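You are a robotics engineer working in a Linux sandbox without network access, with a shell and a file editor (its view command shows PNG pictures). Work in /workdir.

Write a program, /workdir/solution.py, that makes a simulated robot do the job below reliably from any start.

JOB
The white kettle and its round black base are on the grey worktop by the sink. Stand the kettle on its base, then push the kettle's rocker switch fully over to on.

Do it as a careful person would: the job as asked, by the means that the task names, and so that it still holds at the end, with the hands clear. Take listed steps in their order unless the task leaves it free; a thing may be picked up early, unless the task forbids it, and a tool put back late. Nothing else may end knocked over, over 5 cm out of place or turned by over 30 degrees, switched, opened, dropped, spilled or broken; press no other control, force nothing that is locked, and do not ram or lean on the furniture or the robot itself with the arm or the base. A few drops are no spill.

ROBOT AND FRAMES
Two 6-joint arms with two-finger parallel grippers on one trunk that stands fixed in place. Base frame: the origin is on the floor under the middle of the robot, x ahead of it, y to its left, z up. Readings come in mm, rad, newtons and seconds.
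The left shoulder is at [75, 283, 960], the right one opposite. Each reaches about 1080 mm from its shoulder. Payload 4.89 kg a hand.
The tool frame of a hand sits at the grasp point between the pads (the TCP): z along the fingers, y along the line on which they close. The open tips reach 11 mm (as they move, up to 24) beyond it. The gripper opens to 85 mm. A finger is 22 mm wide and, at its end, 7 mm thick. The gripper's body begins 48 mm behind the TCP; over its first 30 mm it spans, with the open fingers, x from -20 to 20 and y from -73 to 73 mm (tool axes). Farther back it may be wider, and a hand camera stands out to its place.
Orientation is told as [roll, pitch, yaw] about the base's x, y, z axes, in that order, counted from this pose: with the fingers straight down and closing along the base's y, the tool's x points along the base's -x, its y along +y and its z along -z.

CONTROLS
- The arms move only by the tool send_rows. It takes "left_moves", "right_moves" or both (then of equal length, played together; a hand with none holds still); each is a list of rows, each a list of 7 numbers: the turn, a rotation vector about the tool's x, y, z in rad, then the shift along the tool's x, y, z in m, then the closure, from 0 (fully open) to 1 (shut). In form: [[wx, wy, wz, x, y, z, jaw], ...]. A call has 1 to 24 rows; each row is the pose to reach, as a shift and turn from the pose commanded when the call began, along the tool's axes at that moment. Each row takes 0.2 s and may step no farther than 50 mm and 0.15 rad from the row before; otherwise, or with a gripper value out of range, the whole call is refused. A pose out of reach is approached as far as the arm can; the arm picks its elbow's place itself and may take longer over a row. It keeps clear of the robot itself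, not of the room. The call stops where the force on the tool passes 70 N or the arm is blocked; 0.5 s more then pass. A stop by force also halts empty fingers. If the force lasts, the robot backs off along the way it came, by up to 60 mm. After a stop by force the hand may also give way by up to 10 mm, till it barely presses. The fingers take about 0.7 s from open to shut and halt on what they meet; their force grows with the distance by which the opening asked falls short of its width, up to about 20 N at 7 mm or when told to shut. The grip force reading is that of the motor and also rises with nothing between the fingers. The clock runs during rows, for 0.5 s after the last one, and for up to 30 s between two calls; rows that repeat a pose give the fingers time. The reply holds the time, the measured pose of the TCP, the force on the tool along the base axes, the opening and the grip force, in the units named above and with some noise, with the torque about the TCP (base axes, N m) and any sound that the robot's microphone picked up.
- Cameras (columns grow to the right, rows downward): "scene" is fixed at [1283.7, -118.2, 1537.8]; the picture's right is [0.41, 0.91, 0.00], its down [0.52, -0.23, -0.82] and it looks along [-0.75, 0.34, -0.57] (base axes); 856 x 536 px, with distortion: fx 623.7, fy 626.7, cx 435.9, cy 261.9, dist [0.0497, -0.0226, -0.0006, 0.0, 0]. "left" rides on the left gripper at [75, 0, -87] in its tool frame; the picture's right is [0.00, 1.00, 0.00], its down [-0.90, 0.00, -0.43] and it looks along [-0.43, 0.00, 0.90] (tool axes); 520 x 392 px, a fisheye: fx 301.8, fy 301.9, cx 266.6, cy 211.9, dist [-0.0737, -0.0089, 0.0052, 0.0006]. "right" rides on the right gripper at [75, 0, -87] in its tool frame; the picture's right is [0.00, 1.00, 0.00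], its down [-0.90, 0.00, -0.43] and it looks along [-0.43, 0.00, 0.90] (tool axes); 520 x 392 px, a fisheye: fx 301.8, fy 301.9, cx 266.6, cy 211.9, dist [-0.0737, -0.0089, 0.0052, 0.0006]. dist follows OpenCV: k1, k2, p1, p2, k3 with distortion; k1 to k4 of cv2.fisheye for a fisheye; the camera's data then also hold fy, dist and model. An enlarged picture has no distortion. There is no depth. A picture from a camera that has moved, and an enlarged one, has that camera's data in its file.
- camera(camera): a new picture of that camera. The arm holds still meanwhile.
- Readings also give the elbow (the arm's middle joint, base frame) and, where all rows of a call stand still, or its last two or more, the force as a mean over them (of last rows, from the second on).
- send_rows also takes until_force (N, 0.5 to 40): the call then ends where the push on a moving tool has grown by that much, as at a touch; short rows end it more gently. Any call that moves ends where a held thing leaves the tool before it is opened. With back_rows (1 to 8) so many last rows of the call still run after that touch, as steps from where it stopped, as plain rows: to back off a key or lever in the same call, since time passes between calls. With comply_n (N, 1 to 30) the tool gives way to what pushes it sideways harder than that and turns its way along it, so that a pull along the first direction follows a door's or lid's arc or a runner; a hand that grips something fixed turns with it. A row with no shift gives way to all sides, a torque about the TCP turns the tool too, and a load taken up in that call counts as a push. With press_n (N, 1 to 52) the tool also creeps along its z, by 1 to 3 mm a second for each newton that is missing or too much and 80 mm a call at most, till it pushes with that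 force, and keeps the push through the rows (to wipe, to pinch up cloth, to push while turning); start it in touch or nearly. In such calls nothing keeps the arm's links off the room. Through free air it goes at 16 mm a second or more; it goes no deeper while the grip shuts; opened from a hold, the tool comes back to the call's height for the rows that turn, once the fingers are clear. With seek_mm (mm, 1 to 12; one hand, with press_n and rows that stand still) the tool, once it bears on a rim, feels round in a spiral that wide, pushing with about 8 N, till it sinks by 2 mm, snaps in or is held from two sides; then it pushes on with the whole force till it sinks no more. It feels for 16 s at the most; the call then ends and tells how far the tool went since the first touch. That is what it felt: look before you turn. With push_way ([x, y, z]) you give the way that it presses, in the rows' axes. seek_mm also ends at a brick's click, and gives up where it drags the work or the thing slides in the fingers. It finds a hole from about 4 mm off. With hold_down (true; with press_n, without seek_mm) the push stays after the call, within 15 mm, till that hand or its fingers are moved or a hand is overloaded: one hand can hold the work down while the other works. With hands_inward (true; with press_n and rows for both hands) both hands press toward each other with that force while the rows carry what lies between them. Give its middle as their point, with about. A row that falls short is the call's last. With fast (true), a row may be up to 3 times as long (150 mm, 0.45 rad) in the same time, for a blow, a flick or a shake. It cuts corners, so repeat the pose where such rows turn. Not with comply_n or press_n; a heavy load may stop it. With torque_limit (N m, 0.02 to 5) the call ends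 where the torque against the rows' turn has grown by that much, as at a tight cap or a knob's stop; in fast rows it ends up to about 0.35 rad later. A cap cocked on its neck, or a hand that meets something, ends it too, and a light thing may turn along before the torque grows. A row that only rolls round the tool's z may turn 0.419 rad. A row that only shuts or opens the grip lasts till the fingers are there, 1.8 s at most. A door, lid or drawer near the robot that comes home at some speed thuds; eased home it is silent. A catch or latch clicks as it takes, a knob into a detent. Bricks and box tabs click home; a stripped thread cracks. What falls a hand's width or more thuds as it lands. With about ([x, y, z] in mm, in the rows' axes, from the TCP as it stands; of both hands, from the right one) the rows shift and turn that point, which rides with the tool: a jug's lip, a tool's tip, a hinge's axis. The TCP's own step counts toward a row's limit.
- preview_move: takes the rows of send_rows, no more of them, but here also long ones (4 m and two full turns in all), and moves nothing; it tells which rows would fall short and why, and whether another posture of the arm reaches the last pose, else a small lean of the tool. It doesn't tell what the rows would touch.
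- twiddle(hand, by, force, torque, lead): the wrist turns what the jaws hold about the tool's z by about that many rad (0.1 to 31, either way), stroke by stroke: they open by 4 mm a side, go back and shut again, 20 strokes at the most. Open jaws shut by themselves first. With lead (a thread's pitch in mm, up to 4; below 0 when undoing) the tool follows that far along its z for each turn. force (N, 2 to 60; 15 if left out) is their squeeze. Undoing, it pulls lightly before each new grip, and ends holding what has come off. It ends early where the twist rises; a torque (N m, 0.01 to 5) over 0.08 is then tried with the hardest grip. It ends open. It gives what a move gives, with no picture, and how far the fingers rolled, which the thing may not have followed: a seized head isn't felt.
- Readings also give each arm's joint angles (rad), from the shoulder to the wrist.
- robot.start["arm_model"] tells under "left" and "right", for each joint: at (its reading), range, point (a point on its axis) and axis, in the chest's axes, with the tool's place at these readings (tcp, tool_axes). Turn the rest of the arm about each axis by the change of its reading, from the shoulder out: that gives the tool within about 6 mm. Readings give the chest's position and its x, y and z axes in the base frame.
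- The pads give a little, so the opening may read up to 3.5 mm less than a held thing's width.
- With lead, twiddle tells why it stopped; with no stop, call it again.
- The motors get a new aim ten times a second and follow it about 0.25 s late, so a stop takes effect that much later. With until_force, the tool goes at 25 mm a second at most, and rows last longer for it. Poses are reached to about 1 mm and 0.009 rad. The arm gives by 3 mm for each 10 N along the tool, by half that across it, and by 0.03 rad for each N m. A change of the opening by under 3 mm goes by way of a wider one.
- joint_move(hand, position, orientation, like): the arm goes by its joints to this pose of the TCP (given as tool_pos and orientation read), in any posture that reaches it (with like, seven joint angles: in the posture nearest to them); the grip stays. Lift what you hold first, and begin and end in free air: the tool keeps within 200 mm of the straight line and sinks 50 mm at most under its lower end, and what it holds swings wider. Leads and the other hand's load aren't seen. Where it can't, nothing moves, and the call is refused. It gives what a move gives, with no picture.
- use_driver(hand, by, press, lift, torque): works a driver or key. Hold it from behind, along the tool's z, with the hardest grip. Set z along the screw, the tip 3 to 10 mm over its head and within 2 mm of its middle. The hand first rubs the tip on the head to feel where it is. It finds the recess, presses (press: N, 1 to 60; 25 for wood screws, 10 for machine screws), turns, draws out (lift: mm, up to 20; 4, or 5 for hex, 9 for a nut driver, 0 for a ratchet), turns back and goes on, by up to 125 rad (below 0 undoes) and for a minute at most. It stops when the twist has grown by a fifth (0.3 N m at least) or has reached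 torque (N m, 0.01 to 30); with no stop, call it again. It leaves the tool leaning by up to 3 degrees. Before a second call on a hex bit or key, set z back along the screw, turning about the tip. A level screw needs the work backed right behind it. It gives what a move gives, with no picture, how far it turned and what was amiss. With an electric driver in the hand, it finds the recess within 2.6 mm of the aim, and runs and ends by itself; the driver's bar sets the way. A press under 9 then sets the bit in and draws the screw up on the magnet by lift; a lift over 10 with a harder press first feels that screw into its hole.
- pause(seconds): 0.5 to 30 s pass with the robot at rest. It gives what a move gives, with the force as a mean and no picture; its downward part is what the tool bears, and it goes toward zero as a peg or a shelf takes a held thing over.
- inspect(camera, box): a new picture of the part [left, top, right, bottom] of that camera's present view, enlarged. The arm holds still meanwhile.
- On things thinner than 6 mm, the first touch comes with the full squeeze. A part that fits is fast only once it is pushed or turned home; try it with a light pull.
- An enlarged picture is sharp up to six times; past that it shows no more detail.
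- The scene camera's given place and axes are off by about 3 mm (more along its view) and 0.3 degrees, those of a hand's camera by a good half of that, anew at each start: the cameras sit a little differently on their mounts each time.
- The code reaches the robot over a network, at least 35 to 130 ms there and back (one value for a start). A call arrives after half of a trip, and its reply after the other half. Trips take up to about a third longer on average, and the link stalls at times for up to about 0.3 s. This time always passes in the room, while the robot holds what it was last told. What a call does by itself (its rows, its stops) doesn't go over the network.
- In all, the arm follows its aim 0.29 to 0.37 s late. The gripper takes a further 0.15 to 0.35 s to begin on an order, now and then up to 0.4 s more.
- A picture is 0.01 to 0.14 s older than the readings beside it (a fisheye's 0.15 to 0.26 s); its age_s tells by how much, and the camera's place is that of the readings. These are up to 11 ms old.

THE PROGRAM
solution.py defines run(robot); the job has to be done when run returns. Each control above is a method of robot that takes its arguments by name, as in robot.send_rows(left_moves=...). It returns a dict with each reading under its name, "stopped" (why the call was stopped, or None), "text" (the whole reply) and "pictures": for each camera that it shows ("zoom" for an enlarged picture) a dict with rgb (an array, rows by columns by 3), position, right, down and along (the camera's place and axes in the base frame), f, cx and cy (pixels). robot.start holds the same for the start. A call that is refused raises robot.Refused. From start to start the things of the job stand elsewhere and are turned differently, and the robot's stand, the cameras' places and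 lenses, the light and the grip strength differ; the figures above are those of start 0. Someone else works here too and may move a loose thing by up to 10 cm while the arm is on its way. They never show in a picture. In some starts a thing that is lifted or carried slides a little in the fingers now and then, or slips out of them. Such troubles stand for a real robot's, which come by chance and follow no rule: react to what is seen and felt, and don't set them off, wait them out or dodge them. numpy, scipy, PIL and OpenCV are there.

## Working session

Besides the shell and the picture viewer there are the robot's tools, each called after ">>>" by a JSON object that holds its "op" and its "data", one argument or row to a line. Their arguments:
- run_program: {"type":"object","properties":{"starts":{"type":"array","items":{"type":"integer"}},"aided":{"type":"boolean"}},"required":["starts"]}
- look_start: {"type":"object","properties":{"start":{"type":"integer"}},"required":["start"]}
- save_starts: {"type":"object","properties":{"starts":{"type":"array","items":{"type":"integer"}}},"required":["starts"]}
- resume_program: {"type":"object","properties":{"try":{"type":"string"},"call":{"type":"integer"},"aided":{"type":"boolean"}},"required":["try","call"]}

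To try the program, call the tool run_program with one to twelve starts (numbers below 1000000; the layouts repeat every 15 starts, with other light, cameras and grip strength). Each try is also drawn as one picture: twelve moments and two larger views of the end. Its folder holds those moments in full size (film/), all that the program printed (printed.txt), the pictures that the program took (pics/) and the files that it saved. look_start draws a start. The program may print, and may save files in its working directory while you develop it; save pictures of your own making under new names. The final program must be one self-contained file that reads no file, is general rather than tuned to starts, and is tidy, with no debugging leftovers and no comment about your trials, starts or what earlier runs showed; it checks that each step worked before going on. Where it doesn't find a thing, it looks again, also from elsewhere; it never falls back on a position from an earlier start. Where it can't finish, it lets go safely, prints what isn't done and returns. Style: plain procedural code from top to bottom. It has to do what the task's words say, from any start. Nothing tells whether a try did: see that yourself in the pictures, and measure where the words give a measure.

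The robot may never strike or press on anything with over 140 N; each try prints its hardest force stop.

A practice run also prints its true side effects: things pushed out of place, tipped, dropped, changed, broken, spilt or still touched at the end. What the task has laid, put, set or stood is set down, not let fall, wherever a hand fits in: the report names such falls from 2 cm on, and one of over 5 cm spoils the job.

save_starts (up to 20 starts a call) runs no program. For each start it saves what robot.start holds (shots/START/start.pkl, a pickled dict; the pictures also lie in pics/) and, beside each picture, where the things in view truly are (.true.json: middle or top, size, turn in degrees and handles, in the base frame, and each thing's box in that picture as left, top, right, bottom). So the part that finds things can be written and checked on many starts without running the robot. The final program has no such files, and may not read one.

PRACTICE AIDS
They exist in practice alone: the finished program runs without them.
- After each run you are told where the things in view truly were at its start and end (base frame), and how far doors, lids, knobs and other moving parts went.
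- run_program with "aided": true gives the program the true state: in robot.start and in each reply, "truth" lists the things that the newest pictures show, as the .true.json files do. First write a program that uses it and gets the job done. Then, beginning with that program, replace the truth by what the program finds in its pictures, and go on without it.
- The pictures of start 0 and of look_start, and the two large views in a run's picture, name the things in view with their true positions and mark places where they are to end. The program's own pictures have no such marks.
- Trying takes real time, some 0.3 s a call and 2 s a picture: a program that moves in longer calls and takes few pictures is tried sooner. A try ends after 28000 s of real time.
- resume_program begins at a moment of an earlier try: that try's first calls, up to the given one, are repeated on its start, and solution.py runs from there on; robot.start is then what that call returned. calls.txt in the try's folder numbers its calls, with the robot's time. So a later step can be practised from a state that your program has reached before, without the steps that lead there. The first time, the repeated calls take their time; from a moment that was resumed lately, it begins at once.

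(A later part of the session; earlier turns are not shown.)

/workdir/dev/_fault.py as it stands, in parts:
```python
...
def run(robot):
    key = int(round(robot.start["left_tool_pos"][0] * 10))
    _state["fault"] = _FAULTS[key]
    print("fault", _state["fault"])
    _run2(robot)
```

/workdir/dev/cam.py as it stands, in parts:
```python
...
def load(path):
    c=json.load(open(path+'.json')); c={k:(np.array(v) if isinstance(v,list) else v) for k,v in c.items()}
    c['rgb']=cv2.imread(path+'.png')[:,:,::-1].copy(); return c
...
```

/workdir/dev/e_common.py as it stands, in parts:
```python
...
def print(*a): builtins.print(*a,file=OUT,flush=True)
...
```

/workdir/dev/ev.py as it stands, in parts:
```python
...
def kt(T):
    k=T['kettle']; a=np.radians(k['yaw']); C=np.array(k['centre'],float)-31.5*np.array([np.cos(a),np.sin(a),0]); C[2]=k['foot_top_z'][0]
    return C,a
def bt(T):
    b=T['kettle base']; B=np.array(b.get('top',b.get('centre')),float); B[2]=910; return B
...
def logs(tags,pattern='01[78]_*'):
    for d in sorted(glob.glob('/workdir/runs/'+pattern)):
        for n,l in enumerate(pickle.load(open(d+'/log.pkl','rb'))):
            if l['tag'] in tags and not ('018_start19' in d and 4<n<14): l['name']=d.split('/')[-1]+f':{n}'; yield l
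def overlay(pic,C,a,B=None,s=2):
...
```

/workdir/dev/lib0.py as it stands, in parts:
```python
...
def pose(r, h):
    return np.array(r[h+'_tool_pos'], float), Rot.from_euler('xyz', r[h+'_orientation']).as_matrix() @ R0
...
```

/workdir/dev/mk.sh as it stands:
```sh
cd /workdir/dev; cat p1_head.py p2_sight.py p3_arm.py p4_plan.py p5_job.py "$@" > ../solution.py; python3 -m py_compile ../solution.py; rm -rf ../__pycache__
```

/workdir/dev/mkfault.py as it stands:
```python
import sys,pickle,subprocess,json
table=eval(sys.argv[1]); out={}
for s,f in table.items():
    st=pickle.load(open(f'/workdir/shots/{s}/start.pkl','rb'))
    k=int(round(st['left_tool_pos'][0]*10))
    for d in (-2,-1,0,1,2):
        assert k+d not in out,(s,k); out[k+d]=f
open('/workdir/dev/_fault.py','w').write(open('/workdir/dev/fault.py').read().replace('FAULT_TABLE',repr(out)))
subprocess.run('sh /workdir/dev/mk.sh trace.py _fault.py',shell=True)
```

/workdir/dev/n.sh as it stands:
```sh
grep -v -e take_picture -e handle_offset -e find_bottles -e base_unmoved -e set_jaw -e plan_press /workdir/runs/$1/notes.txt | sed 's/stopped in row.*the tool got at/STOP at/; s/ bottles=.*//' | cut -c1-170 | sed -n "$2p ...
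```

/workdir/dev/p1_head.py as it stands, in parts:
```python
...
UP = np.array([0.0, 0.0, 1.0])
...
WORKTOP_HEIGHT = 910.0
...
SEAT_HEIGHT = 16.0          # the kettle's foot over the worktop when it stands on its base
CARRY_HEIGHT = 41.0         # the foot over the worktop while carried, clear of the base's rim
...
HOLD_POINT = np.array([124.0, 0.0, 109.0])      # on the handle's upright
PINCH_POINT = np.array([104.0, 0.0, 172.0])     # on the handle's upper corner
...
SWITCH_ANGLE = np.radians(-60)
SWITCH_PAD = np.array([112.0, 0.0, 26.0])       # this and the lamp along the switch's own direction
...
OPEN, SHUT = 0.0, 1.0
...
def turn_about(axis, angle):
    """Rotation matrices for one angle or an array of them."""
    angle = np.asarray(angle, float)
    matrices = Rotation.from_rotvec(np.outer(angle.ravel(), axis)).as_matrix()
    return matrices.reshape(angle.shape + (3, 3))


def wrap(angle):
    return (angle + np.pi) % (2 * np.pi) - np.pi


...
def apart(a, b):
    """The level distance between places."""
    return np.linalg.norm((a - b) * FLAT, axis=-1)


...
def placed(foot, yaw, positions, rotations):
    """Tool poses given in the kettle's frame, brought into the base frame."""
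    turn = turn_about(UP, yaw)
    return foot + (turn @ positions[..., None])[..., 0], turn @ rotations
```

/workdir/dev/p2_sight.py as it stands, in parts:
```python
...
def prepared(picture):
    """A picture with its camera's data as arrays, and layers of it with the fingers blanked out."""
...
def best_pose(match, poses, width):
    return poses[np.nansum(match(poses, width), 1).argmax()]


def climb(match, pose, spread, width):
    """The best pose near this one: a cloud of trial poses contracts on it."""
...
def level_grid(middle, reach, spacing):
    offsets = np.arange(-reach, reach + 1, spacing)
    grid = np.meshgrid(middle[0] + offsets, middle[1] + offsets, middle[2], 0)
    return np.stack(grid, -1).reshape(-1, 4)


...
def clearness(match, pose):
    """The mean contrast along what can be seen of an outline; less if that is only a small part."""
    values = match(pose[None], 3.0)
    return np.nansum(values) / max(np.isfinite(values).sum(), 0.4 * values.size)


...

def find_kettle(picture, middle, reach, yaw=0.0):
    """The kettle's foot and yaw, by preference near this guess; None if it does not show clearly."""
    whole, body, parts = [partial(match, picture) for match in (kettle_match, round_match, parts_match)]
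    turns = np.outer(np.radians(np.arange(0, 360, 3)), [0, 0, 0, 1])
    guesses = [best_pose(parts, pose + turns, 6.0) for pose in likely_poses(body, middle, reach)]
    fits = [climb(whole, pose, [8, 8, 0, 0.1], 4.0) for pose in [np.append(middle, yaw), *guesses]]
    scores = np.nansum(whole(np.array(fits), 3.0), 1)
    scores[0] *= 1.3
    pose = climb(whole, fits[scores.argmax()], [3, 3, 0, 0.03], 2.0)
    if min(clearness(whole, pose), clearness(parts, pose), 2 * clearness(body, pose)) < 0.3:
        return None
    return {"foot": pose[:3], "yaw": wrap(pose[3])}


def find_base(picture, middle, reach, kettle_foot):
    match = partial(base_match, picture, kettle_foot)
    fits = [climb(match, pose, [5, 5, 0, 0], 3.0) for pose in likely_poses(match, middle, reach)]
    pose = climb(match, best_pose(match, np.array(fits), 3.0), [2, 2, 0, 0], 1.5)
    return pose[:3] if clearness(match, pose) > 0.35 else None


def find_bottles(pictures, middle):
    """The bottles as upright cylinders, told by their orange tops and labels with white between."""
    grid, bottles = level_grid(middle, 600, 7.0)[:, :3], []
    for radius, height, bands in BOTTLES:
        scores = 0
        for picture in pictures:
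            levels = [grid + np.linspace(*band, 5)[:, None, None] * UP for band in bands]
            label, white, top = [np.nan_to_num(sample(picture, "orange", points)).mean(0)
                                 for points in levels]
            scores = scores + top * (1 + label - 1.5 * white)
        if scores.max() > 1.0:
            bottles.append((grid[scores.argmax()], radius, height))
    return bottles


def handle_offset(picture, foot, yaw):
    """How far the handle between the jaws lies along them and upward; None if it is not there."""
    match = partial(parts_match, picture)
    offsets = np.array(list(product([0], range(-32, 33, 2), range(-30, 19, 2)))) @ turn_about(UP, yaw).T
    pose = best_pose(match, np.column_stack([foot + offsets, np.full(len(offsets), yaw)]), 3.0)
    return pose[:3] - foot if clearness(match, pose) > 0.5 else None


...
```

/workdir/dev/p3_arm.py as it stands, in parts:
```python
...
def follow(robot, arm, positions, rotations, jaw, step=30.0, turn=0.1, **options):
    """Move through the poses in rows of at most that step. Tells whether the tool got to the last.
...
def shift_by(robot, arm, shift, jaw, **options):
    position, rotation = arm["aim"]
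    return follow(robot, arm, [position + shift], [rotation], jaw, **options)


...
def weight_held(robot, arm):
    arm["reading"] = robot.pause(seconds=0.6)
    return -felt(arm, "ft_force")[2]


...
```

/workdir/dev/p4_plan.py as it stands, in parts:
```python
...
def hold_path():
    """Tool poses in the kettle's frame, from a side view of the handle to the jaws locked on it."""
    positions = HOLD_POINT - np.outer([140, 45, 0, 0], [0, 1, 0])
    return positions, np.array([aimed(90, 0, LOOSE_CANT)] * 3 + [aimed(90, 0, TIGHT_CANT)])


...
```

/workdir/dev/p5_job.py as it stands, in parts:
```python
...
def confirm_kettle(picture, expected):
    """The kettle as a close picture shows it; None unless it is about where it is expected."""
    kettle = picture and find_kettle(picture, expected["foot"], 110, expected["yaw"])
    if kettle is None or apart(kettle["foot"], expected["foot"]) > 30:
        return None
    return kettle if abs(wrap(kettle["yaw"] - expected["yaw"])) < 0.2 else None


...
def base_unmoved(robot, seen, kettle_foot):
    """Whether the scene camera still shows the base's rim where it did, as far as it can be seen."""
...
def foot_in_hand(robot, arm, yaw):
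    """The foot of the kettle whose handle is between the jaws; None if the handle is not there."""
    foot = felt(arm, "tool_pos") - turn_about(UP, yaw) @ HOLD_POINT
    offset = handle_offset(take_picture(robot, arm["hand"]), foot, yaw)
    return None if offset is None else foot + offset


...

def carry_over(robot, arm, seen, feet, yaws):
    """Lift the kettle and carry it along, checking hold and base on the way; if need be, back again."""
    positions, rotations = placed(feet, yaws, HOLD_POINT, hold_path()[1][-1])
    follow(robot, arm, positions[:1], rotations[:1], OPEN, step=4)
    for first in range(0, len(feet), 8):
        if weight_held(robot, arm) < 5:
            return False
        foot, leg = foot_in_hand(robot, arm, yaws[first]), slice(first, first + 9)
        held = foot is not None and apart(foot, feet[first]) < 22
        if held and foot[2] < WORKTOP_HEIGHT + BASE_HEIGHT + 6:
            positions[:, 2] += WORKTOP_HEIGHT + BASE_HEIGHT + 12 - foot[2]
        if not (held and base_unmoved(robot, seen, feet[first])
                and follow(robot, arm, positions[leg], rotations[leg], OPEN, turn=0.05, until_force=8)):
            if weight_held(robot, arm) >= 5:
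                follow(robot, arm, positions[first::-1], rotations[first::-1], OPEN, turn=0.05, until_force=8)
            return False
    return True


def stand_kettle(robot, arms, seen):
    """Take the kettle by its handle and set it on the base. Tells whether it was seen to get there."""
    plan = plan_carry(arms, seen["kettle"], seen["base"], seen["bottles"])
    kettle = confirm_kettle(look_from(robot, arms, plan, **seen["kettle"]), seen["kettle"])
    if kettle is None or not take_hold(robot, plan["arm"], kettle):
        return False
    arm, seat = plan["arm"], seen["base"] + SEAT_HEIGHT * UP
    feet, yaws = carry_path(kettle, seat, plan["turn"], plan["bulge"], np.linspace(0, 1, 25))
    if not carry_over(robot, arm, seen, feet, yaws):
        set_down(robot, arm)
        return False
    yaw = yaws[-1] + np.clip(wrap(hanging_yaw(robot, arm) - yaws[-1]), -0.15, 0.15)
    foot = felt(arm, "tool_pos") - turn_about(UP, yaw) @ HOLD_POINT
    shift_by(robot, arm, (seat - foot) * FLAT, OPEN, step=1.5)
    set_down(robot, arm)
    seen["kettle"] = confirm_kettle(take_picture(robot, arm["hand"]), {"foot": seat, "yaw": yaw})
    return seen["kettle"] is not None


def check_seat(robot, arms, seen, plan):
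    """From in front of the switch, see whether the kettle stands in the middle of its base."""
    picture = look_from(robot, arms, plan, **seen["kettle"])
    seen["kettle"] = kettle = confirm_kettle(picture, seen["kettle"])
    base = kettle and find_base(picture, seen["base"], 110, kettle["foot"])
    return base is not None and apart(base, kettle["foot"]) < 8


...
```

```bash
cd /workdir && sh dev/n.sh 030_start31 22,200 | grep -v -e weight_held -e plan_swivel -e swivel_kettle -e foot_in_hand | cut -c1-120 | head -75
```

```text
carry_over True  
hanging_yaw -1.7 -95.8 
find_kettle {foot=[1021.5  253.   926. ] yaw=-97.6} [4.4 3.2 6.] 
stand_kettle True  
find_kettle {foot=[1013.   253.4  926. ] yaw=-98.8} [7. 5. 8.6] 
find_base [1015.7  252.9  910. ] 4.3 
check_seat True  
follow False STOP at [896.  212.7 974.5] F [-0.4  0.   1.9] for [896. 213. 954.] 
lamp_lit False  
follow False STOP at [895.8 212.8 974.5] F [0.1 0.5 0.8] for [896. 213. 954.] 
lamp_lit False  
follow False STOP at [895.6 211.6 974.3] F [ 1.4 -0.5  2.3] for [896. 213. 954.] 
lamp_lit False  
press_switch False  
find_kettle {foot=[1011.4  253.8  910. ] yaw=-101.2} [3.6 2.7 5.3] 
find_kettle {foot=[1013.8  252.1  929. ] yaw=-98.8} [6.8 5.5 8.3] 
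find_base [1101.   158.9  910. ] 4.4 
find_base None  
survey {kettle={foot=[1013.8  252.1  929. ] yaw=-98.8} base=[1032.8  242.8  910. ]
find_kettle {foot=[1014.8  252.6  929. ] yaw=-98.8} [5. 3.2 7.1] 
take_hold True  
carry_over True  
hanging_yaw -1.8 -105.4 
find_kettle {foot=[1032.6  243.9  926. ] yaw=-104.1} [5.1 3.5 7.1] 
stand_kettle True  
find_kettle {foot=[1029.6  243.3  926. ] yaw=-104.1} [6.6 5. 7.9] 
find_base [1015.3  253.1  910. ] 5.6 
check_seat False  
find_kettle {foot=[1045.9  243.2  910. ] yaw=-103.1} [5.2 4.9 5.6] 
find_kettle {foot=[1027.7  243.1  929. ] yaw=-104.7} [7.4 6.6 8.5] 
find_base [1113.7  130.5  910. ] 4.4 
find_base None  
survey {kettle={foot=[1027.7  243.1  929. ] yaw=-104.7} base=[1032.8  242.8  910. ]
find_kettle None  
stand_kettle False  
find_kettle {foot=[1022.9  246.3  910. ] yaw=-106.2} [5.5 4. 8.2] 
find_kettle {foot=[1028.4  242.1  929. ] yaw=-105.1} [6.9 5.9 8.1] 
find_base [1110.2  150.5  910. ] 4.9 
find_base None  
survey {kettle={foot=[1028.4  242.1  929. ] yaw=-105.1} base=[1032.8  242.8  910. ]
find_kettle {foot=[1081.2  207.4  929. ] yaw=-138.} [3.4 2.2 4.8] 
stand_kettle False  
find_kettle {foot=[1022.9  246.3  910. ] yaw=-106.2} [5.5 4. 8.2] 
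find_kettle {foot=[1027.4  244.2  929. ] yaw=-104.7} [7.6 6.9 8.4] 
find_base [1113.3  119.4  910. ] 3.6 
find_base None  
survey {kettle={foot=[1027.4  244.2  929. ] yaw=-104.7} base=[1032.8  242.8  910. ]
find_kettle None  
stand_kettle False  
find_kettle {foot=[1046.1  242.6  910. ] yaw=-103.6} [5.2 4.8 5.7] 
find_kettle {foot=[1028.9  241.9  929. ] yaw=-104.9} [7. 5.8 8.4] 
find_base [1102.7  155.6  910. ] 4.6 
find_base None  
survey {kettle={foot=[1028.9  241.9  929. ] yaw=-104.9} base=[1032.8  242.8  910. ]
find_kettle {foot=[1080.   208.2  929. ] yaw=-137.4} [3.4 2.1 5.] 
stand_kettle False  
find_kettle {foot=[1022.9  246.3  910. ] yaw=-106.2} [5.5 4. 8.2] 
find_kettle {foot=[1027.7  243.1  929. ] yaw=-104.8} [7.2 6.4 8.2] 
find_base [1113.9  130.2  910. ] 4.2 
find_base None  
survey {kettle={foot=[1027.7  243.1  929. ] yaw=-104.8} base=[1032.8  242.8  910. ]
find_kettle {foot=[1080.7  207.6  929. ] yaw=-137.9} [3.3 2.1 4.8] 
stand_kettle False  
find_kettle {foot=[1022.9  246.3  910. ] yaw=-106.2} [5.5 4. 8.2] 
find_kettle {foot=[1028.4  242.   929. ] yaw=-105.1} [6.9 5.8 8.2] 
find_base [1110.1  149.4  910. ] 4.8 
find_base None  
survey {kettle={foot=[1028.4  242.   929. ] yaw=-105.1} base=[1032.8  242.8  910. ]
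find_kettle None  
stand_kettle False  
```

```bash
cd /workdir && grep -B2 -e check_seat runs/030_start31/notes.txt | head -3; grep -B3 -e check_seat runs/030_start31/notes.txt | grep take_p; grep -B1 "find_kettle None" runs/030_start31/notes.txt | head -2; cat > dev/t19.py <<'EOF'
exec(open('/workdir/dev/ev.py').read())
from PIL import Image
L=open('/workdir/runs/030_start31/notes.txt').read().split('\n'); log=pickle.load(open('/workdir/runs/030_start31/log.pkl','rb'))
ns=[int(L[i-3].split('#')[1].split()[0]) for i,l in enumerate(L) if l.startswith('check_seat')]
m=[int(L[i-1].split('#')[1].split()[0]) for i,l in enumerate(L) if l.startswith('find_kettle None')][0]
B=np.array([1033,243,910.]); K=np.array([1031,243,926.]); a=np.radians(-105)
ims=[overlay(prepared(log[ns[1]]['pic']),K,a,np.array([1015.3,253.1,910]))[60:700,200:840], overlay(prepared(log[m]['pic']),K,a,B)[144:784,200:840]]
Image.fromarray(np.hstack(ims)).save('/workdir/dev/v.png')
EOF
python3 dev/t19.py
```

```text
find_kettle {foot=[1013.   253.4  926. ] yaw=-98.8} [7. 5. 8.6] 
find_base [1015.7  252.9  910. ] 4.3 
check_seat True  
take_picture <pic> #15 left 
take_picture <pic> #29 left 
take_picture <pic> #34 left 
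find_kettle None  
```

View /workdir/dev/v.png

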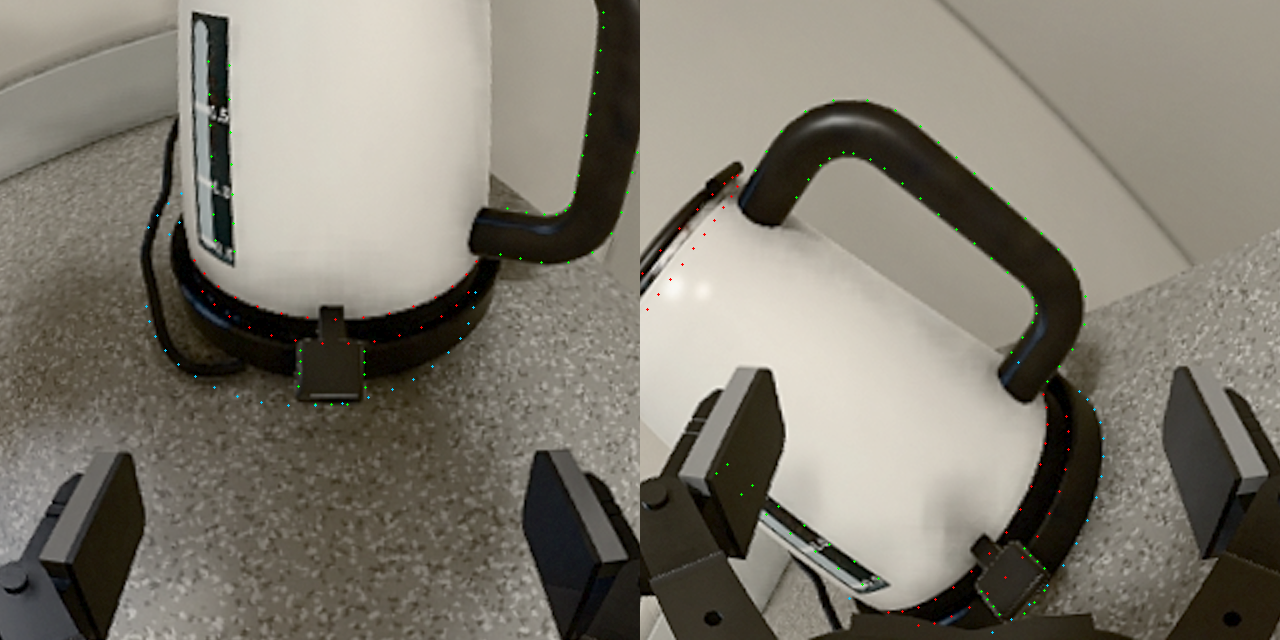

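```bash
cd /workdir && cat > dev/t20.py <<'EOF'
exec(open('/workdir/dev/ev.py').read())
import re
truth={}
for i in range(15):
    T=json.load(open(f'/workdir/shots/{i}/pics/000_scene.true.json'))['things']; truth[i]=bt({t['name']:t for t in T})
def kp(l):
    m=re.search(r'foot=\[(.*?)\] yaw=(.*?)}',l); return np.array([*map(float,m[1].split()),np.radians(float(m[2]))])
pos=[];neg=[];moves=[]
for d in sorted(glob.glob('/workdir/runs/02[23789]_*')+glob.glob('/workdir/runs/03*')):
    s=int(d.split('start')[1]); L=open(d+'/notes.txt').read().split('\n'); log=pickle.load(open(d+'/log.pkl','rb'))
    K=[kp(l) for l in L if l.startswith('find_kettle {')][:3]; moves.append(max(apart(k[:3],K[1][:3]) for k in K))
    for i,l in enumerate(L):
        if not(l.startswith('check_seat') and L[i-2].startswith('find_kettle {')): continue
        pic=prepared(log[int(L[i-3].split('#')[1].split()[0])]['pic']); k=kp(L[i-2]); foot=k[:3]
        m=partial(base_match,pic,foot); c=clearness(m,best_pose(m,level_grid(foot-SEAT_HEIGHT*UP,4,1.),3.))
        e=apart(foot,truth[s%15]); (pos if e<9 else neg).append((round(c,2),round(e,1),s))
print('seated',len(pos),sorted(pos)[:8],'max dist',sorted(p[1] for p in pos)[-6:]); print('off',sorted(neg)); print(np.sort(moves)[-6:])
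EOF
python3 dev/t20.py | sed 's/np.float[0-9]*(\([^)]*\))/\1/g'
cat > dev/t21.py <<'EOF'
exec(open('/workdir/dev/ev.py').read())
log=pickle.load(open('/workdir/runs/030_start31/log.pkl','rb')); pic=prepared(log[34]['pic']); whole=partial(kettle_match,pic)
for z in (922,924,926,928,929,931):
    p=climb(whole,np.array([1027.7,243.1,z,np.radians(-104.7)]),[8,8,0,.1],4.); print(z,p.round(1),np.nansum(whole(p[None],3.)).round(1),clearness(whole,p).round(2))
p=climb(whole,np.array([1027.7,243.1,929,np.radians(-104.7)]),[8,8,3,.1],4.); print('free',p.round(1),np.nansum(whole(p[None],3.)).round(1))
p=np.array([1081.2,207.4,929,np.radians(-138)]); print(np.nansum(whole(p[None],3.)).round(1))
EOF
python3 dev/t21.py
```

```text
seated 36 [(0.56, 3.1, 1012), (0.56, 3.6, 105), (0.57, 2.7, 1013), (0.57, 3.8, 44), (0.58, 3.4, 31), (0.59, 0.8, 1006), (0.59, 4.5, 43), (0.6, 2.6, 40)] max dist [6.7, 7.3, 7.6, 7.7, 7.8, 8.7]
off [(0.06, 27.0, 32), (0.11, 39.8, 40), (0.11, 39.9, 40), (0.17, 35.8, 36), (0.19, 51.3, 36), (0.2, 37.4, 36), (0.2, 163.7, 36), (0.25, 31.5, 39), (0.28, 29.9, 38), (0.3, 24.1, 38), (0.45, 22.5, 31)]
[11.46 11.59 11.66 11.85 12.   13.15]
922 [1032.2  244.6  922.    -1.8] 63.2 0.49
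924 [1034.3  241.9  924.    -1.8] 74.5 0.57
926 [1039.4  240.9  926.    -1.9] 65.8 0.5
928 [1037.2  242.4  928.    -1.9] 55.2 0.42
929 [1035.2  240.4  929.    -1.9] 36.6 0.28
931 [1020.   247.4  931.    -1.6] 27.1 0.22
free [1031.5  244.   923.3   -1.8] 70.3
47.9
```

```bash
cd /workdir && cat > dev/t22.py <<'EOF'
exec(open('/workdir/dev/ev.py').read())
from collections import Counter,defaultdict
tags=Counter(l['tag'] for d in glob.glob('/workdir/runs/01[78]_*') for l in pickle.load(open(d+'/log.pkl','rb')))
print(tags)
l=next(logs(set(tags)-{'scene'})); print(l.keys())
EOF
python3 dev/t22.py
```

```text
Counter({'near': 31, 'look': 16, 'close': 16, 'lifted': 16, 'liftedscene': 16, 'over': 16, 'overscene': 16, 'overzoom': 16, 'set': 16, 'after': 16, 'afterscene': 16, 'afterzoom': 16, 'start': 15, 'zoomk': 15, 'zoomb': 15, 'far': 15, 'toplook': 15, 'topafter': 15, 'switch': 15, 'lamp': 15})
dict_keys(['tag', 'pic', 'truth', 'seen', 'reading', 'hand', 'name'])
```

```bash
cd /workdir && cat > dev/t22.py <<'EOF'
exec(open('/workdir/dev/ev.py').read())
from collections import defaultdict
R=defaultdict(list); rng=np.random.default_rng(1)
PT={'look':HOLD_POINT,'after':HOLD_POINT,'toplook':PINCH_POINT,'topafter':PINCH_POINT,'switch':turn_about(UP,SWITCH_ANGLE)@SWITCH_PAD}
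for l in logs(set(PT)):
    T=l['truth']; T={t['name']:t for t in T} if isinstance(T,list) else T
    if 'kettle' not in T: continue
    C,a=kt(T); C[2]=926 if C[2]>918 else 910
    pic=prepared(l['pic']); p0=pic['position'].copy()
    for dz in (0,-4,4):
        pic['position']=p0+dz*UP; whole,body,parts=[partial(m,pic) for m in (kettle_match,round_match,parts_match)]
        g=np.append(C+[*rng.normal(size=2)*3,0],a+rng.normal()*.02)
        for name,s in (('fixed',0),('free',2.5)):
            p=climb(whole,climb(whole,g,[8,8,s,.1],4.),[3,3,s/2,.03],2.)
            e=p[:3]+turn_about(UP,p[3])@PT[l['tag']]-C-turn_about(UP,a)@PT[l['tag']]
            R[l['tag'],abs(dz),name].append([apart(e,0),min(clearness(whole,p),clearness(parts,p),2*clearness(body,p)),abs(e[2]-dz*(s>0))])
for k in sorted(R): v=np.array(R[k]); print(k,len(v),'err mean/max',v[:,0].mean().round(1),v[:,0].max().round(1),'clear min/mean',v[:,1].min().round(2),v[:,1].mean().round(2),'z',v[:,2].max().round(1))
EOF
time python3 dev/t22.py
```

```text
('after', 0, 'fixed') 15 err mean/max 3.8 8.5 clear min/mean 0.47 0.53 z 0.0
('after', 0, 'free') 15 err mean/max 4.1 7.2 clear min/mean 0.51 0.54 z 3.1
('after', 4, 'fixed') 30 err mean/max 11.2 31.7 clear min/mean 0.15 0.37 z 0.0
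('after', 4, 'free') 30 err mean/max 3.8 7.3 clear min/mean 0.5 0.54 z 3.2
('look', 0, 'fixed') 15 err mean/max 3.8 8.1 clear min/mean 0.51 0.59 z 0.0
('look', 0, 'free') 15 err mean/max 3.3 6.9 clear min/mean 0.52 0.59 z 2.7
('look', 4, 'fixed') 30 err mean/max 6.6 20.2 clear min/mean 0.11 0.39 z 0.0
('look', 4, 'free') 30 err mean/max 3.4 7.0 clear min/mean 0.53 0.59 z 2.7
('switch', 0, 'fixed') 15 err mean/max 2.0 4.0 clear min/mean 0.68 0.73 z 0.0
('switch', 0, 'free') 15 err mean/max 2.0 4.0 clear min/mean 0.68 0.73 z 4.2
('switch', 4, 'fixed') 30 err mean/max 2.7 5.5 clear min/mean 0.52 0.68 z 0.0
('switch', 4, 'free') 30 err mean/max 2.0 4.0 clear min/mean 0.68 0.73 z 4.6
('topafter', 0, 'fixed') 15 err mean/max 2.3 3.9 clear min/mean 0.31 0.49 z 0.0
('topafter', 0, 'free') 15 err mean/max 2.4 4.7 clear min/mean 0.3 0.49 z 7.8
('topafter', 4, 'fixed') 30 err mean/max 2.6 5.9 clear min/mean 0.29 0.48 z 0.0
('topafter', 4, 'free') 30 err mean/max 2.5 4.7 clear min/mean 0.29 0.5 z 11.4
('toplook', 0, 'fixed') 15 err mean/max 2.4 5.1 clear min/mean 0.39 0.55 z 0.0
('toplook', 0, 'free') 15 err mean/max 3.0 5.9 clear min/mean 0.42 0.57 z 10.5
('toplook', 4, 'fixed') 30 err mean/max 3.0 6.3 clear min/mean 0.36 0.54 z 0.0
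('toplook', 4, 'free') 30 err mean/max 2.8 5.9 clear min/mean 0.4 0.57 z 12.0
real	1m5.645s
user	1m2.433s
sys	0m0.306s
```

```bash
cd /workdir && python3 - <<'EOF'
def edit(p,pairs):
    s=open(p).read()
    for a,b in pairs:
        assert s.count(a)==1,a
        s=s.replace(a,b)
    open(p,'w').write(s)
edit('dev/p2_sight.py',[
('''def find_kettle(picture, middle, reach, yaw=0.0):
    """The kettle's foot and yaw, by preference near this guess; None if it does not show clearly."""
''','''def find_kettle(picture, middle, reach, yaw=0.0, leeway=0.0):
    """The kettle's foot and yaw, by preference near this guess; None if it does not show clearly.

    Leeway in height lets a close picture fit although the camera's place is a little off.
    """
'''),
("[8, 8, 0, 0.1], 4.0)","[8, 8, leeway, 0.1], 4.0)"),
("[3, 3, 0, 0.03], 2.0)","[3, 3, leeway / 2, 0.03], 2.0)"),
('''return {"foot": pose[:3], "yaw": wrap(pose[3])}''','''return {"foot": np.append(pose[:2], middle[2]), "yaw": wrap(pose[3])}'''),
('''def find_bottles(''','''def rim_all_round(picture, foot):
    """Whether the base's rim shows evenly round a kettle on this foot."""
    match = partial(base_match, picture, foot)
    return clearness(match, best_pose(match, level_grid(foot - SEAT_HEIGHT * UP, 4, 1.0), 3.0)) > 0.4


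def find_bottles('''),
])
edit('dev/p5_job.py',[
('''110, expected["yaw"])''','''110, expected["yaw"], leeway=2.5)'''),
('''    base = kettle and find_base(picture, seen["base"], 110, kettle["foot"])
    return base is not None and apart(base, kettle["foot"]) < 8
''','''    if kettle is None or apart(kettle["foot"], seen["base"]) > 15:
        return False
    return rim_all_round(picture, kettle["foot"])
''')])
EOF
for s in 42 30; do sh dev/n.sh 030_start$s 17,200 | grep -v -e plan_swivel -e swivel_kettle -e find_base -e 'stand_kettle False' | cut -c1-100 | head -36 | sed 's/find_kettle/K/; s/weight_held/W/; s/foot_in_hand/H/' | tr '\n' ';' | tr -s ' '; echo; echo; done
```

```text
H [798.3 253.8 953.4] ;W 13.9 ;H [888.2 240.2 945.1] ;W 1.4 ;carry_over False ;W 1.2 ;K None ;K None ;K None ;K None ;survey None (6.4s);K None ;K None ;K None ;K None ;survey None (6.5s);K None ;K None ;K None ;K None ;survey None (6.7s);K None ;K None ;K None ;K None ;survey None (6.3s);K None ;K None ;K None ;K None ;survey None (6.3s);K None ;K None ;K None ;K None ;survey None (6.5s);

H [812.9 189.6 944.7] ;follow False STOP at [ 784.6 76.6 1061. ] F [-2.2 -4. -2. ] for [ 840. 106. 1060.] ;W 1.5 ;carry_over False ;W 1.1 ;follow False None at [ 779.2 72.2 1069.7] F [-13.1 -13.9 19.3] for [ 785. 77. 1059.] ;follow False None at [ 652.1 124.8 1058.1] F [ 0.1 -0.8 -0.6] for [ 647. 119. 1070.] ;follow False None at [ 666.5 168.5 1263.1] F [-0.3 0.3 0.1] for [ 652. 125. 1270.] ;K {foot=[793.5 176.9 910. ] yaw=-88.} [3.1 2.6 4.] ;K {foot=[820.8 176.1 910. ] yaw=-91.7} [3.8 3.4 4.2] ;survey {kettle={foot=[820.8 176.1 910. ] yaw=-91.7} base=[939. 260.5 910. ];K {foot=[826.9 176.1 910. ] yaw=-88.6} [3.7 2.2 5.5] ;follow False STOP at [ 818. 51. 1018.3] F [ 0. 0.3 -0.5] for [ 830. 52. 1019.] ;take_hold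 False ;K None ;K None ;K None ;K {foot=[820.5 190.4 910. ] yaw=-94.2} [3.1 2.6 3.8] ;K None ;survey {kettle={foot=[820.5 190.4 929. ] yaw=-94.2} base=[940.1 261.1 910. ];K {foot=[817.5 173.4 929. ] yaw=-84.8} [4.1 3.2 5.] ;H [847.8 174.5 917.7] ;take_hold True ;W 6.1 ;H [876. 176.9 927.1] ;W 5. ;carry_over False ;W 5.4 ;W -1.9 ;K None ;K None ;K None ;K {foot=[848.9 185.6 910. ] yaw=-54.6} [3.5 2.3 5.] ;K None ;survey {kettle={foot=[848.9 185.6 929. ] yaw=-54.6} base=[940.3 260.2 910. ];K None ;
```

View /workdir/runs/030_start30/film.png

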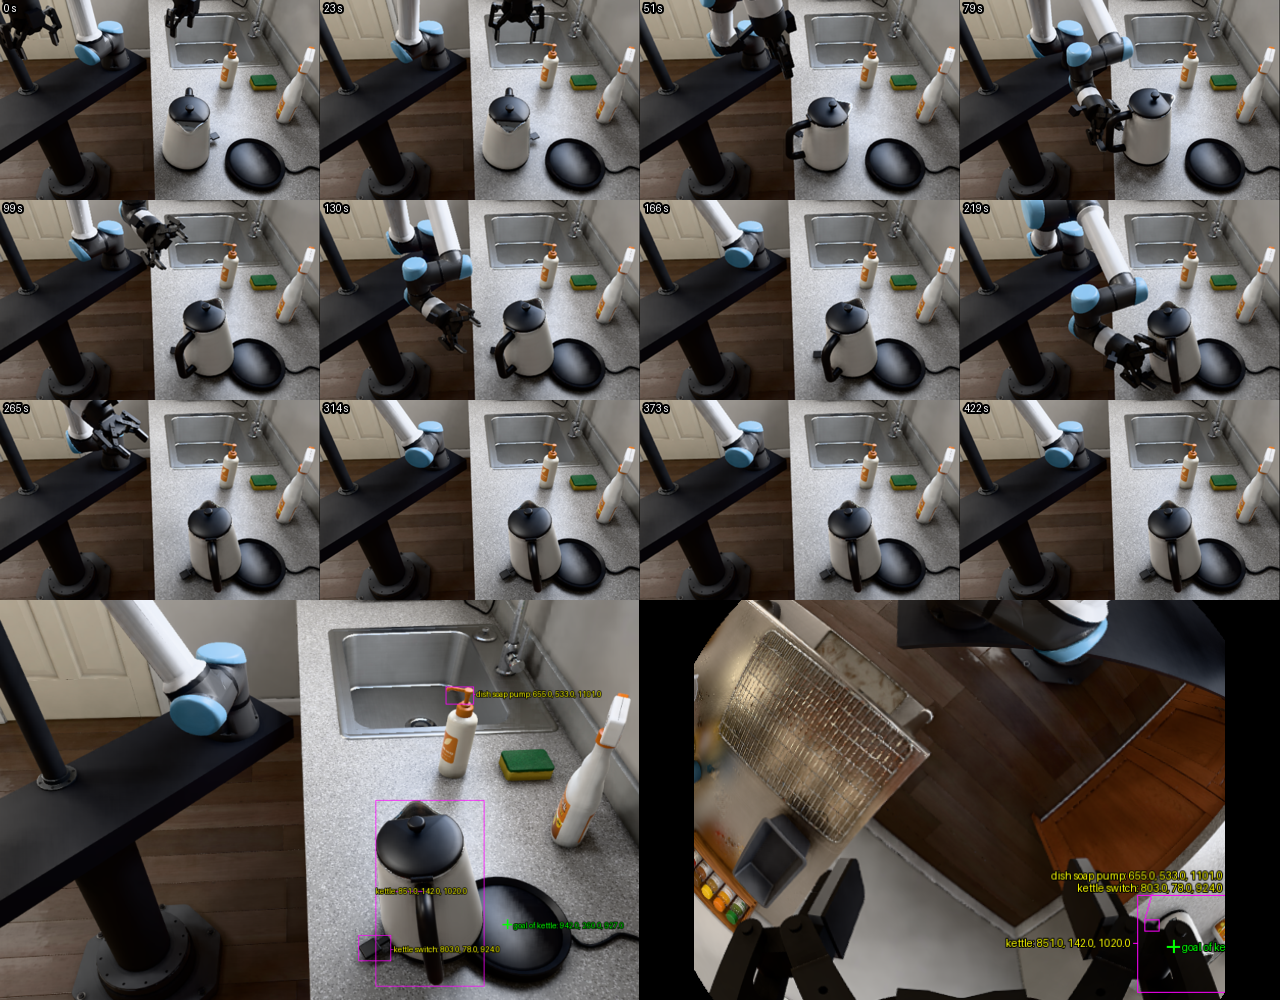

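```bash
cd /workdir && python3 - <<'EOF'
p='dev/p5_job.py'; s=open(p).read()
a=s.index('def carry_over'); b=s.index('def stand_kettle')
s=s[:a]+'''def keep_hold(robot, arm, positions, yaw):
    """Whether the kettle hangs in the jaws. If it has slid down, raise it and the whole path."""
    foot = foot_in_hand(robot, arm, yaw)
    if foot is None or apart(foot + turn_about(UP, yaw) @ HOLD_POINT, arm["aim"][0]) > 22:
        return False
    sunk = WORKTOP_HEIGHT + CARRY_HEIGHT - foot[2]
    if sunk > 13:
        positions += sunk * UP
        shift_by(robot, arm, sunk * UP, OPEN, step=4)
    return weight_held(robot, arm) > 8


def carry_over(robot, arm, seen, feet, yaws):
    """Lift the kettle and carry it along, checking hold and base on the way; if need be, back again."""
    positions, rotations = placed(feet, yaws, HOLD_POINT, hold_path()[1][-1])
    follow(robot, arm, positions[:1], rotations[:1], OPEN, step=4)
    at, unhindered = 0, True
    while keep_hold(robot, arm, positions, yaws[at]) and unhindered and base_unmoved(robot, seen, feet[at]):
        if at == len(feet) - 1:
            return True
        leg = slice(at, at + 9)
        unhindered = follow(robot, arm, positions[leg], rotations[leg], OPEN, turn=0.05, until_force=8)
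        at += 8 if unhindered else apart(positions[leg], arm["aim"][0]).argmin()
    if weight_held(robot, arm) > 5:
        follow(robot, arm, positions[at::-1], rotations[at::-1], OPEN, turn=0.05, until_force=8)
    return False


'''+s[b:]
open(p,'w').write(s)
p='dev/p2_sight.py'; s=open(p).read()
s=s.replace("range(-32, 33, 2), range(-30, 19, 2)","range(-32, 33, 2), range(-42, 19, 2)")
open(p,'w').write(s)
EOF
python3 dev/mkfault.py '{42:("slip",3,18),30:("slip",2,18),31:("miss",-25,10),35:("slip",1,18),43:("slip",3,14)}'
```

```text
Traceback (most recent call last):
  File "/workdir/dev/mkfault.py", line 7, in <module>
    assert k+d not in out,(s,k); out[k+d]=f
           ^^^^^^^^^^^^^^
AssertionError: (43, 4297)
```

>>> {"op": "run_program", "data": {
  "starts": [42,30,31,35,43]
}}

```text
start 42: the program ran to its end; ended at 157 s after 70 calls; force stops 0; side effects: none; picture: runs/031_start42/film.png
truly, at the start (base frame, mm): kettle middle [686.0, 252.0, 1008.0], turned -158.0 degrees; kettle base top [976.0, 224.0, 927.0], turned -135.0 degrees; kettle switch middle [628.0, 333.0, 932.0], turned to -0.0 degrees (shut 0.0, open 14.0); dish soap pump middle [690.0, 498.0, 1101.0], slid to -0.0 (shut 0.0, open 12.0); kettle lid middle [712.0, 262.0, 1109.0], turned to -0.0 degrees (shut 0.0, open 82.0); dish soap bottle middle [699.0, 501.0, 996.0], turned -20.0 degrees; tap spout middle [531.0, 883.0, 1182.0], turned to 0.0 degrees (shut 0.0, open 60.0)
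truly, at the end (base frame, mm): kettle middle [970.0, 195.0, 1024.0], turned -99.0 degrees; kettle switch middle [872.0, 186.0, 939.0], turned to 14.0 degrees (shut 0.0, open 14.0); dish soap pump middle [690.0, 498.0, 1101.0], slid to -0.0 (shut 0.0, open 12.0)
truly, parts that move: kettle switch turns from 0 (shut) to 14 (open) degrees: -0 at the start, -0 to 14 on the way, 14 at the end; dish soap pump slides from 0 (shut) to 12 (open) mm: -0 at the start, -0 to -0 on the way, -0 at the end; kettle lid turns from 0 (shut) to 82 (open) degrees: -0 at the start, -0 to -0 on the way, -0 at the end; tap spout turns from 0 (shut) to 60 (open) degrees: 0 at the start, 0 to 0 on the way, 0 at the end; spray bottle trigger turns from 0 (shut) to 20 (open) degrees: -0 at the start, -0 to -0 on the way, -0 at the end
fault ('slip', 3, 18)
Done: the kettle stands on its base and is switched on.

start 30: the program ran to its end; ended at 219 s after 99 calls; force stops 0; side effects: none; picture: runs/031_start30/film.png
truly, at the start (base frame, mm): kettle middle [727.0, 179.0, 1008.0], turned 127.0 degrees; kettle base top [940.0, 259.0, 927.0], turned -135.0 degrees; kettle switch middle [789.0, 256.0, 932.0], turned to -0.0 degrees (shut 0.0, open 14.0); dish soap pump middle [655.0, 533.0, 1101.0], slid to -0.0 (shut 0.0, open 12.0); dish soap bottle middle [663.0, 536.0, 996.0], turned -20.0 degrees; kettle lid middle [743.0, 156.0, 1109.0], turned to -0.0 degrees (shut 0.0, open 82.0); sponge middle [778.0, 637.0, 926.0]
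truly, at the end (base frame, mm): kettle middle [939.0, 233.0, 1024.0], turned -97.0 degrees; kettle switch middle [842.0, 221.0, 939.0], turned to 14.0 degrees (shut 0.0, open 14.0); dish soap pump middle [655.0, 533.0, 1101.0], slid to -0.0 (shut 0.0, open 12.0)
truly, parts that move: kettle switch turns from 0 (shut) to 14 (open) degrees: -0 at the start, -0 to 14 on the way, 14 at the end; dish soap pump slides from 0 (shut) to 12 (open) mm: -0 at the start, -0 to -0 on the way, -0 at the end; kettle lid turns from 0 (shut) to 82 (open) degrees: -0 at the start, -0 to -0 on the way, -0 at the end; spray bottle trigger turns from 0 (shut) to 20 (open) degrees: -0 at the start, -0 to -0 on the way, -0 at the end
fault ('slip', 2, 18)
Done: the kettle stands on its base and is switched on.

start 31: the program ran to its end; ended at 434 s after 188 calls; force stops 0; side effects: none; picture: runs/031_start31/film.png
truly, at the start (base frame, mm): kettle middle [632.0, 317.0, 1008.0], turned 153.0 degrees; kettle base top [1033.0, 243.0, 927.0], turned 0.0 degrees; kettle switch middle [655.0, 414.0, 932.0], turned to -0.0 degrees (shut 0.0, open 14.0); dish soap pump middle [655.0, 533.0, 1101.0], slid to -0.0 (shut 0.0, open 12.0); kettle lid middle [657.0, 304.0, 1109.0], turned to -0.0 degrees (shut 0.0, open 82.0); dish soap bottle middle [663.0, 536.0, 996.0], turned -20.0 degrees
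truly, at the end (base frame, mm): kettle middle [1023.0, 212.0, 1024.0], turned -104.0 degrees; kettle switch middle [923.0, 213.0, 948.0], turned to 0.0 degrees (shut 0.0, open 14.0); dish soap pump middle [655.0, 533.0, 1101.0], slid to -0.0 (shut 0.0, open 12.0)
truly, parts that move: kettle switch turns from 0 (shut) to 14 (open) degrees: -0 at the start, -0 to -0 on the way, 0 at the end; dish soap pump slides from 0 (shut) to 12 (open) mm: -0 at the start, -0 to -0 on the way, -0 at the end; kettle lid turns from 0 (shut) to 82 (open) degrees: -0 at the start, -0 to -0 on the way, -0 at the end; spray bottle trigger turns from 0 (shut) to 20 (open) degrees: -0 at the start, -0 to -0 on the way, -0 at the end
fault ('miss', -25, 10)
Not done: the kettle was not seen to stand on its base, and is not switched on.

start 35: the program crashed; ended at 0 s after 0 calls; force stops 0; side effects: none; picture: runs/031_start35/film.png
truly, at the start (base frame, mm): kettle middle [701.0, 247.0, 1008.0], turned 45.0 degrees; kettle base top [945.0, 289.0, 927.0], turned 136.0 degrees; kettle switch middle [786.0, 195.0, 932.0], turned to -0.0 degrees (shut 0.0, open 14.0); kettle lid middle [681.0, 228.0, 1109.0], turned to -0.0 degrees (shut 0.0, open 82.0); dish soap pump middle [620.0, 568.0, 1101.0], slid to -0.0 (shut 0.0, open 12.0); dish soap bottle middle [628.0, 571.0, 996.0], turned -20.0 degrees
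truly, at the end (base frame, mm): kettle middle [701.0, 247.0, 1008.0], turned 45.0 degrees; kettle base top [945.0, 289.0, 927.0], turned 136.0 degrees; kettle switch middle [786.0, 195.0, 932.0], turned to -0.0 degrees (shut 0.0, open 14.0); kettle lid middle [681.0, 228.0, 1109.0], turned to -0.0 degrees (shut 0.0, open 82.0); dish soap pump middle [620.0, 568.0, 1101.0], slid to -0.0 (shut 0.0, open 12.0); dish soap bottle middle [628.0, 571.0, 996.0], turned -20.0 degrees
truly, parts that move: kettle switch turns from 0 (shut) to 14 (open) degrees: -0 at the start, -0 to -0 on the way, -0 at the end; kettle lid turns from 0 (shut) to 82 (open) degrees: -0 at the start, -0 to -0 on the way, -0 at the end; dish soap pump slides from 0 (shut) to 12 (open) mm: -0 at the start, -0 to -0 on the way, -0 at the end
Traceback (most recent call last):
  File "solution.py", line 933, in run
    _state["fault"] = _FAULTS[key]
                      ~~~~~~~^^^^^
KeyError: 4308

start 43: the program crashed; ended at 0 s after 0 calls; force stops 0; side effects: none; picture: runs/031_start43/film.png
truly, at the start (base frame, mm): kettle middle [736.0, 97.0, 1008.0], turned -50.0 degrees; kettle base top [976.0, 224.0, 927.0], turned -135.0 degrees; kettle switch middle [678.0, 16.0, 932.0], turned to -0.0 degrees (shut 0.0, open 14.0); kettle lid middle [719.0, 119.0, 1109.0], turned to -0.0 degrees (shut 0.0, open 82.0); dish soap pump middle [690.0, 498.0, 1101.0], slid to -0.0 (shut 0.0, open 12.0)
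truly, at the end (base frame, mm): kettle middle [736.0, 97.0, 1008.0], turned -50.0 degrees; kettle base top [976.0, 224.0, 927.0], turned -135.0 degrees; kettle switch middle [678.0, 16.0, 932.0], turned to -0.0 degrees (shut 0.0, open 14.0); kettle lid middle [719.0, 119.0, 1109.0], turned to -0.0 degrees (shut 0.0, open 82.0); dish soap pump middle [690.0, 498.0, 1101.0], slid to -0.0 (shut 0.0, open 12.0)
truly, parts that move: kettle switch turns from 0 (shut) to 14 (open) degrees: -0 at the start, -0 to -0 on the way, -0 at the end; kettle lid turns from 0 (shut) to 82 (open) degrees: -0 at the start, -0 to -0 on the way, -0 at the end; dish soap pump slides from 0 (shut) to 12 (open) mm: -0 at the start, -0 to -0 on the way, -0 at the end
Traceback (most recent call last):
  File "solution.py", line 933, in run
    _state["fault"] = _FAULTS[key]
                      ~~~~~~~^^^^^
KeyError: 4297
```

```bash
cd /workdir && python3 - <<'EOF'
s=open('dev/fault.py').read()
s=s.replace('''    key = int(round(robot.start["left_tool_pos"][0] * 10))
''','''    key = min(_FAULTS, key=lambda k: np.linalg.norm(np.array(k) - robot.start["left_tool_pos"]))
''')
open('dev/fault.py','w').write(s)
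open('dev/mkfault.py','w').write('''import sys,pickle,subprocess
out={tuple(pickle.load(open(f'/workdir/shots/{s}/start.pkl','rb'))['left_tool_pos']):f for s,f in eval(sys.argv[1]).items()}
open('/workdir/dev/_fault.py','w').write(open('/workdir/dev/fault.py').read().replace('FAULT_TABLE',repr(out)))
subprocess.run('sh /workdir/dev/mk.sh trace.py _fault.py',shell=True)
''')
EOF
python3 dev/mkfault.py '{42:("slip",3,22),30:("slip",2,22),31:("miss",-25,10),35:("slip",1,22),43:("slip",3,20)}' && grep -c -e keep_hold -e rim_all_round -e leeway solution.py && grep _FAULTS\ = solution.py
```

```text
8
_FAULTS = {(455.0, 458.6, 1265.2): ('slip', 3, 22), (531.4, 379.4, 1192.5): ('slip', 2, 22), (429.3, 425.4, 1252.7): ('miss', -25, 10), (430.8, 358.9, 1267.0): ('slip', 1, 22), (429.7, 200.6, 1239.1): ('slip', 3, 20)}
```

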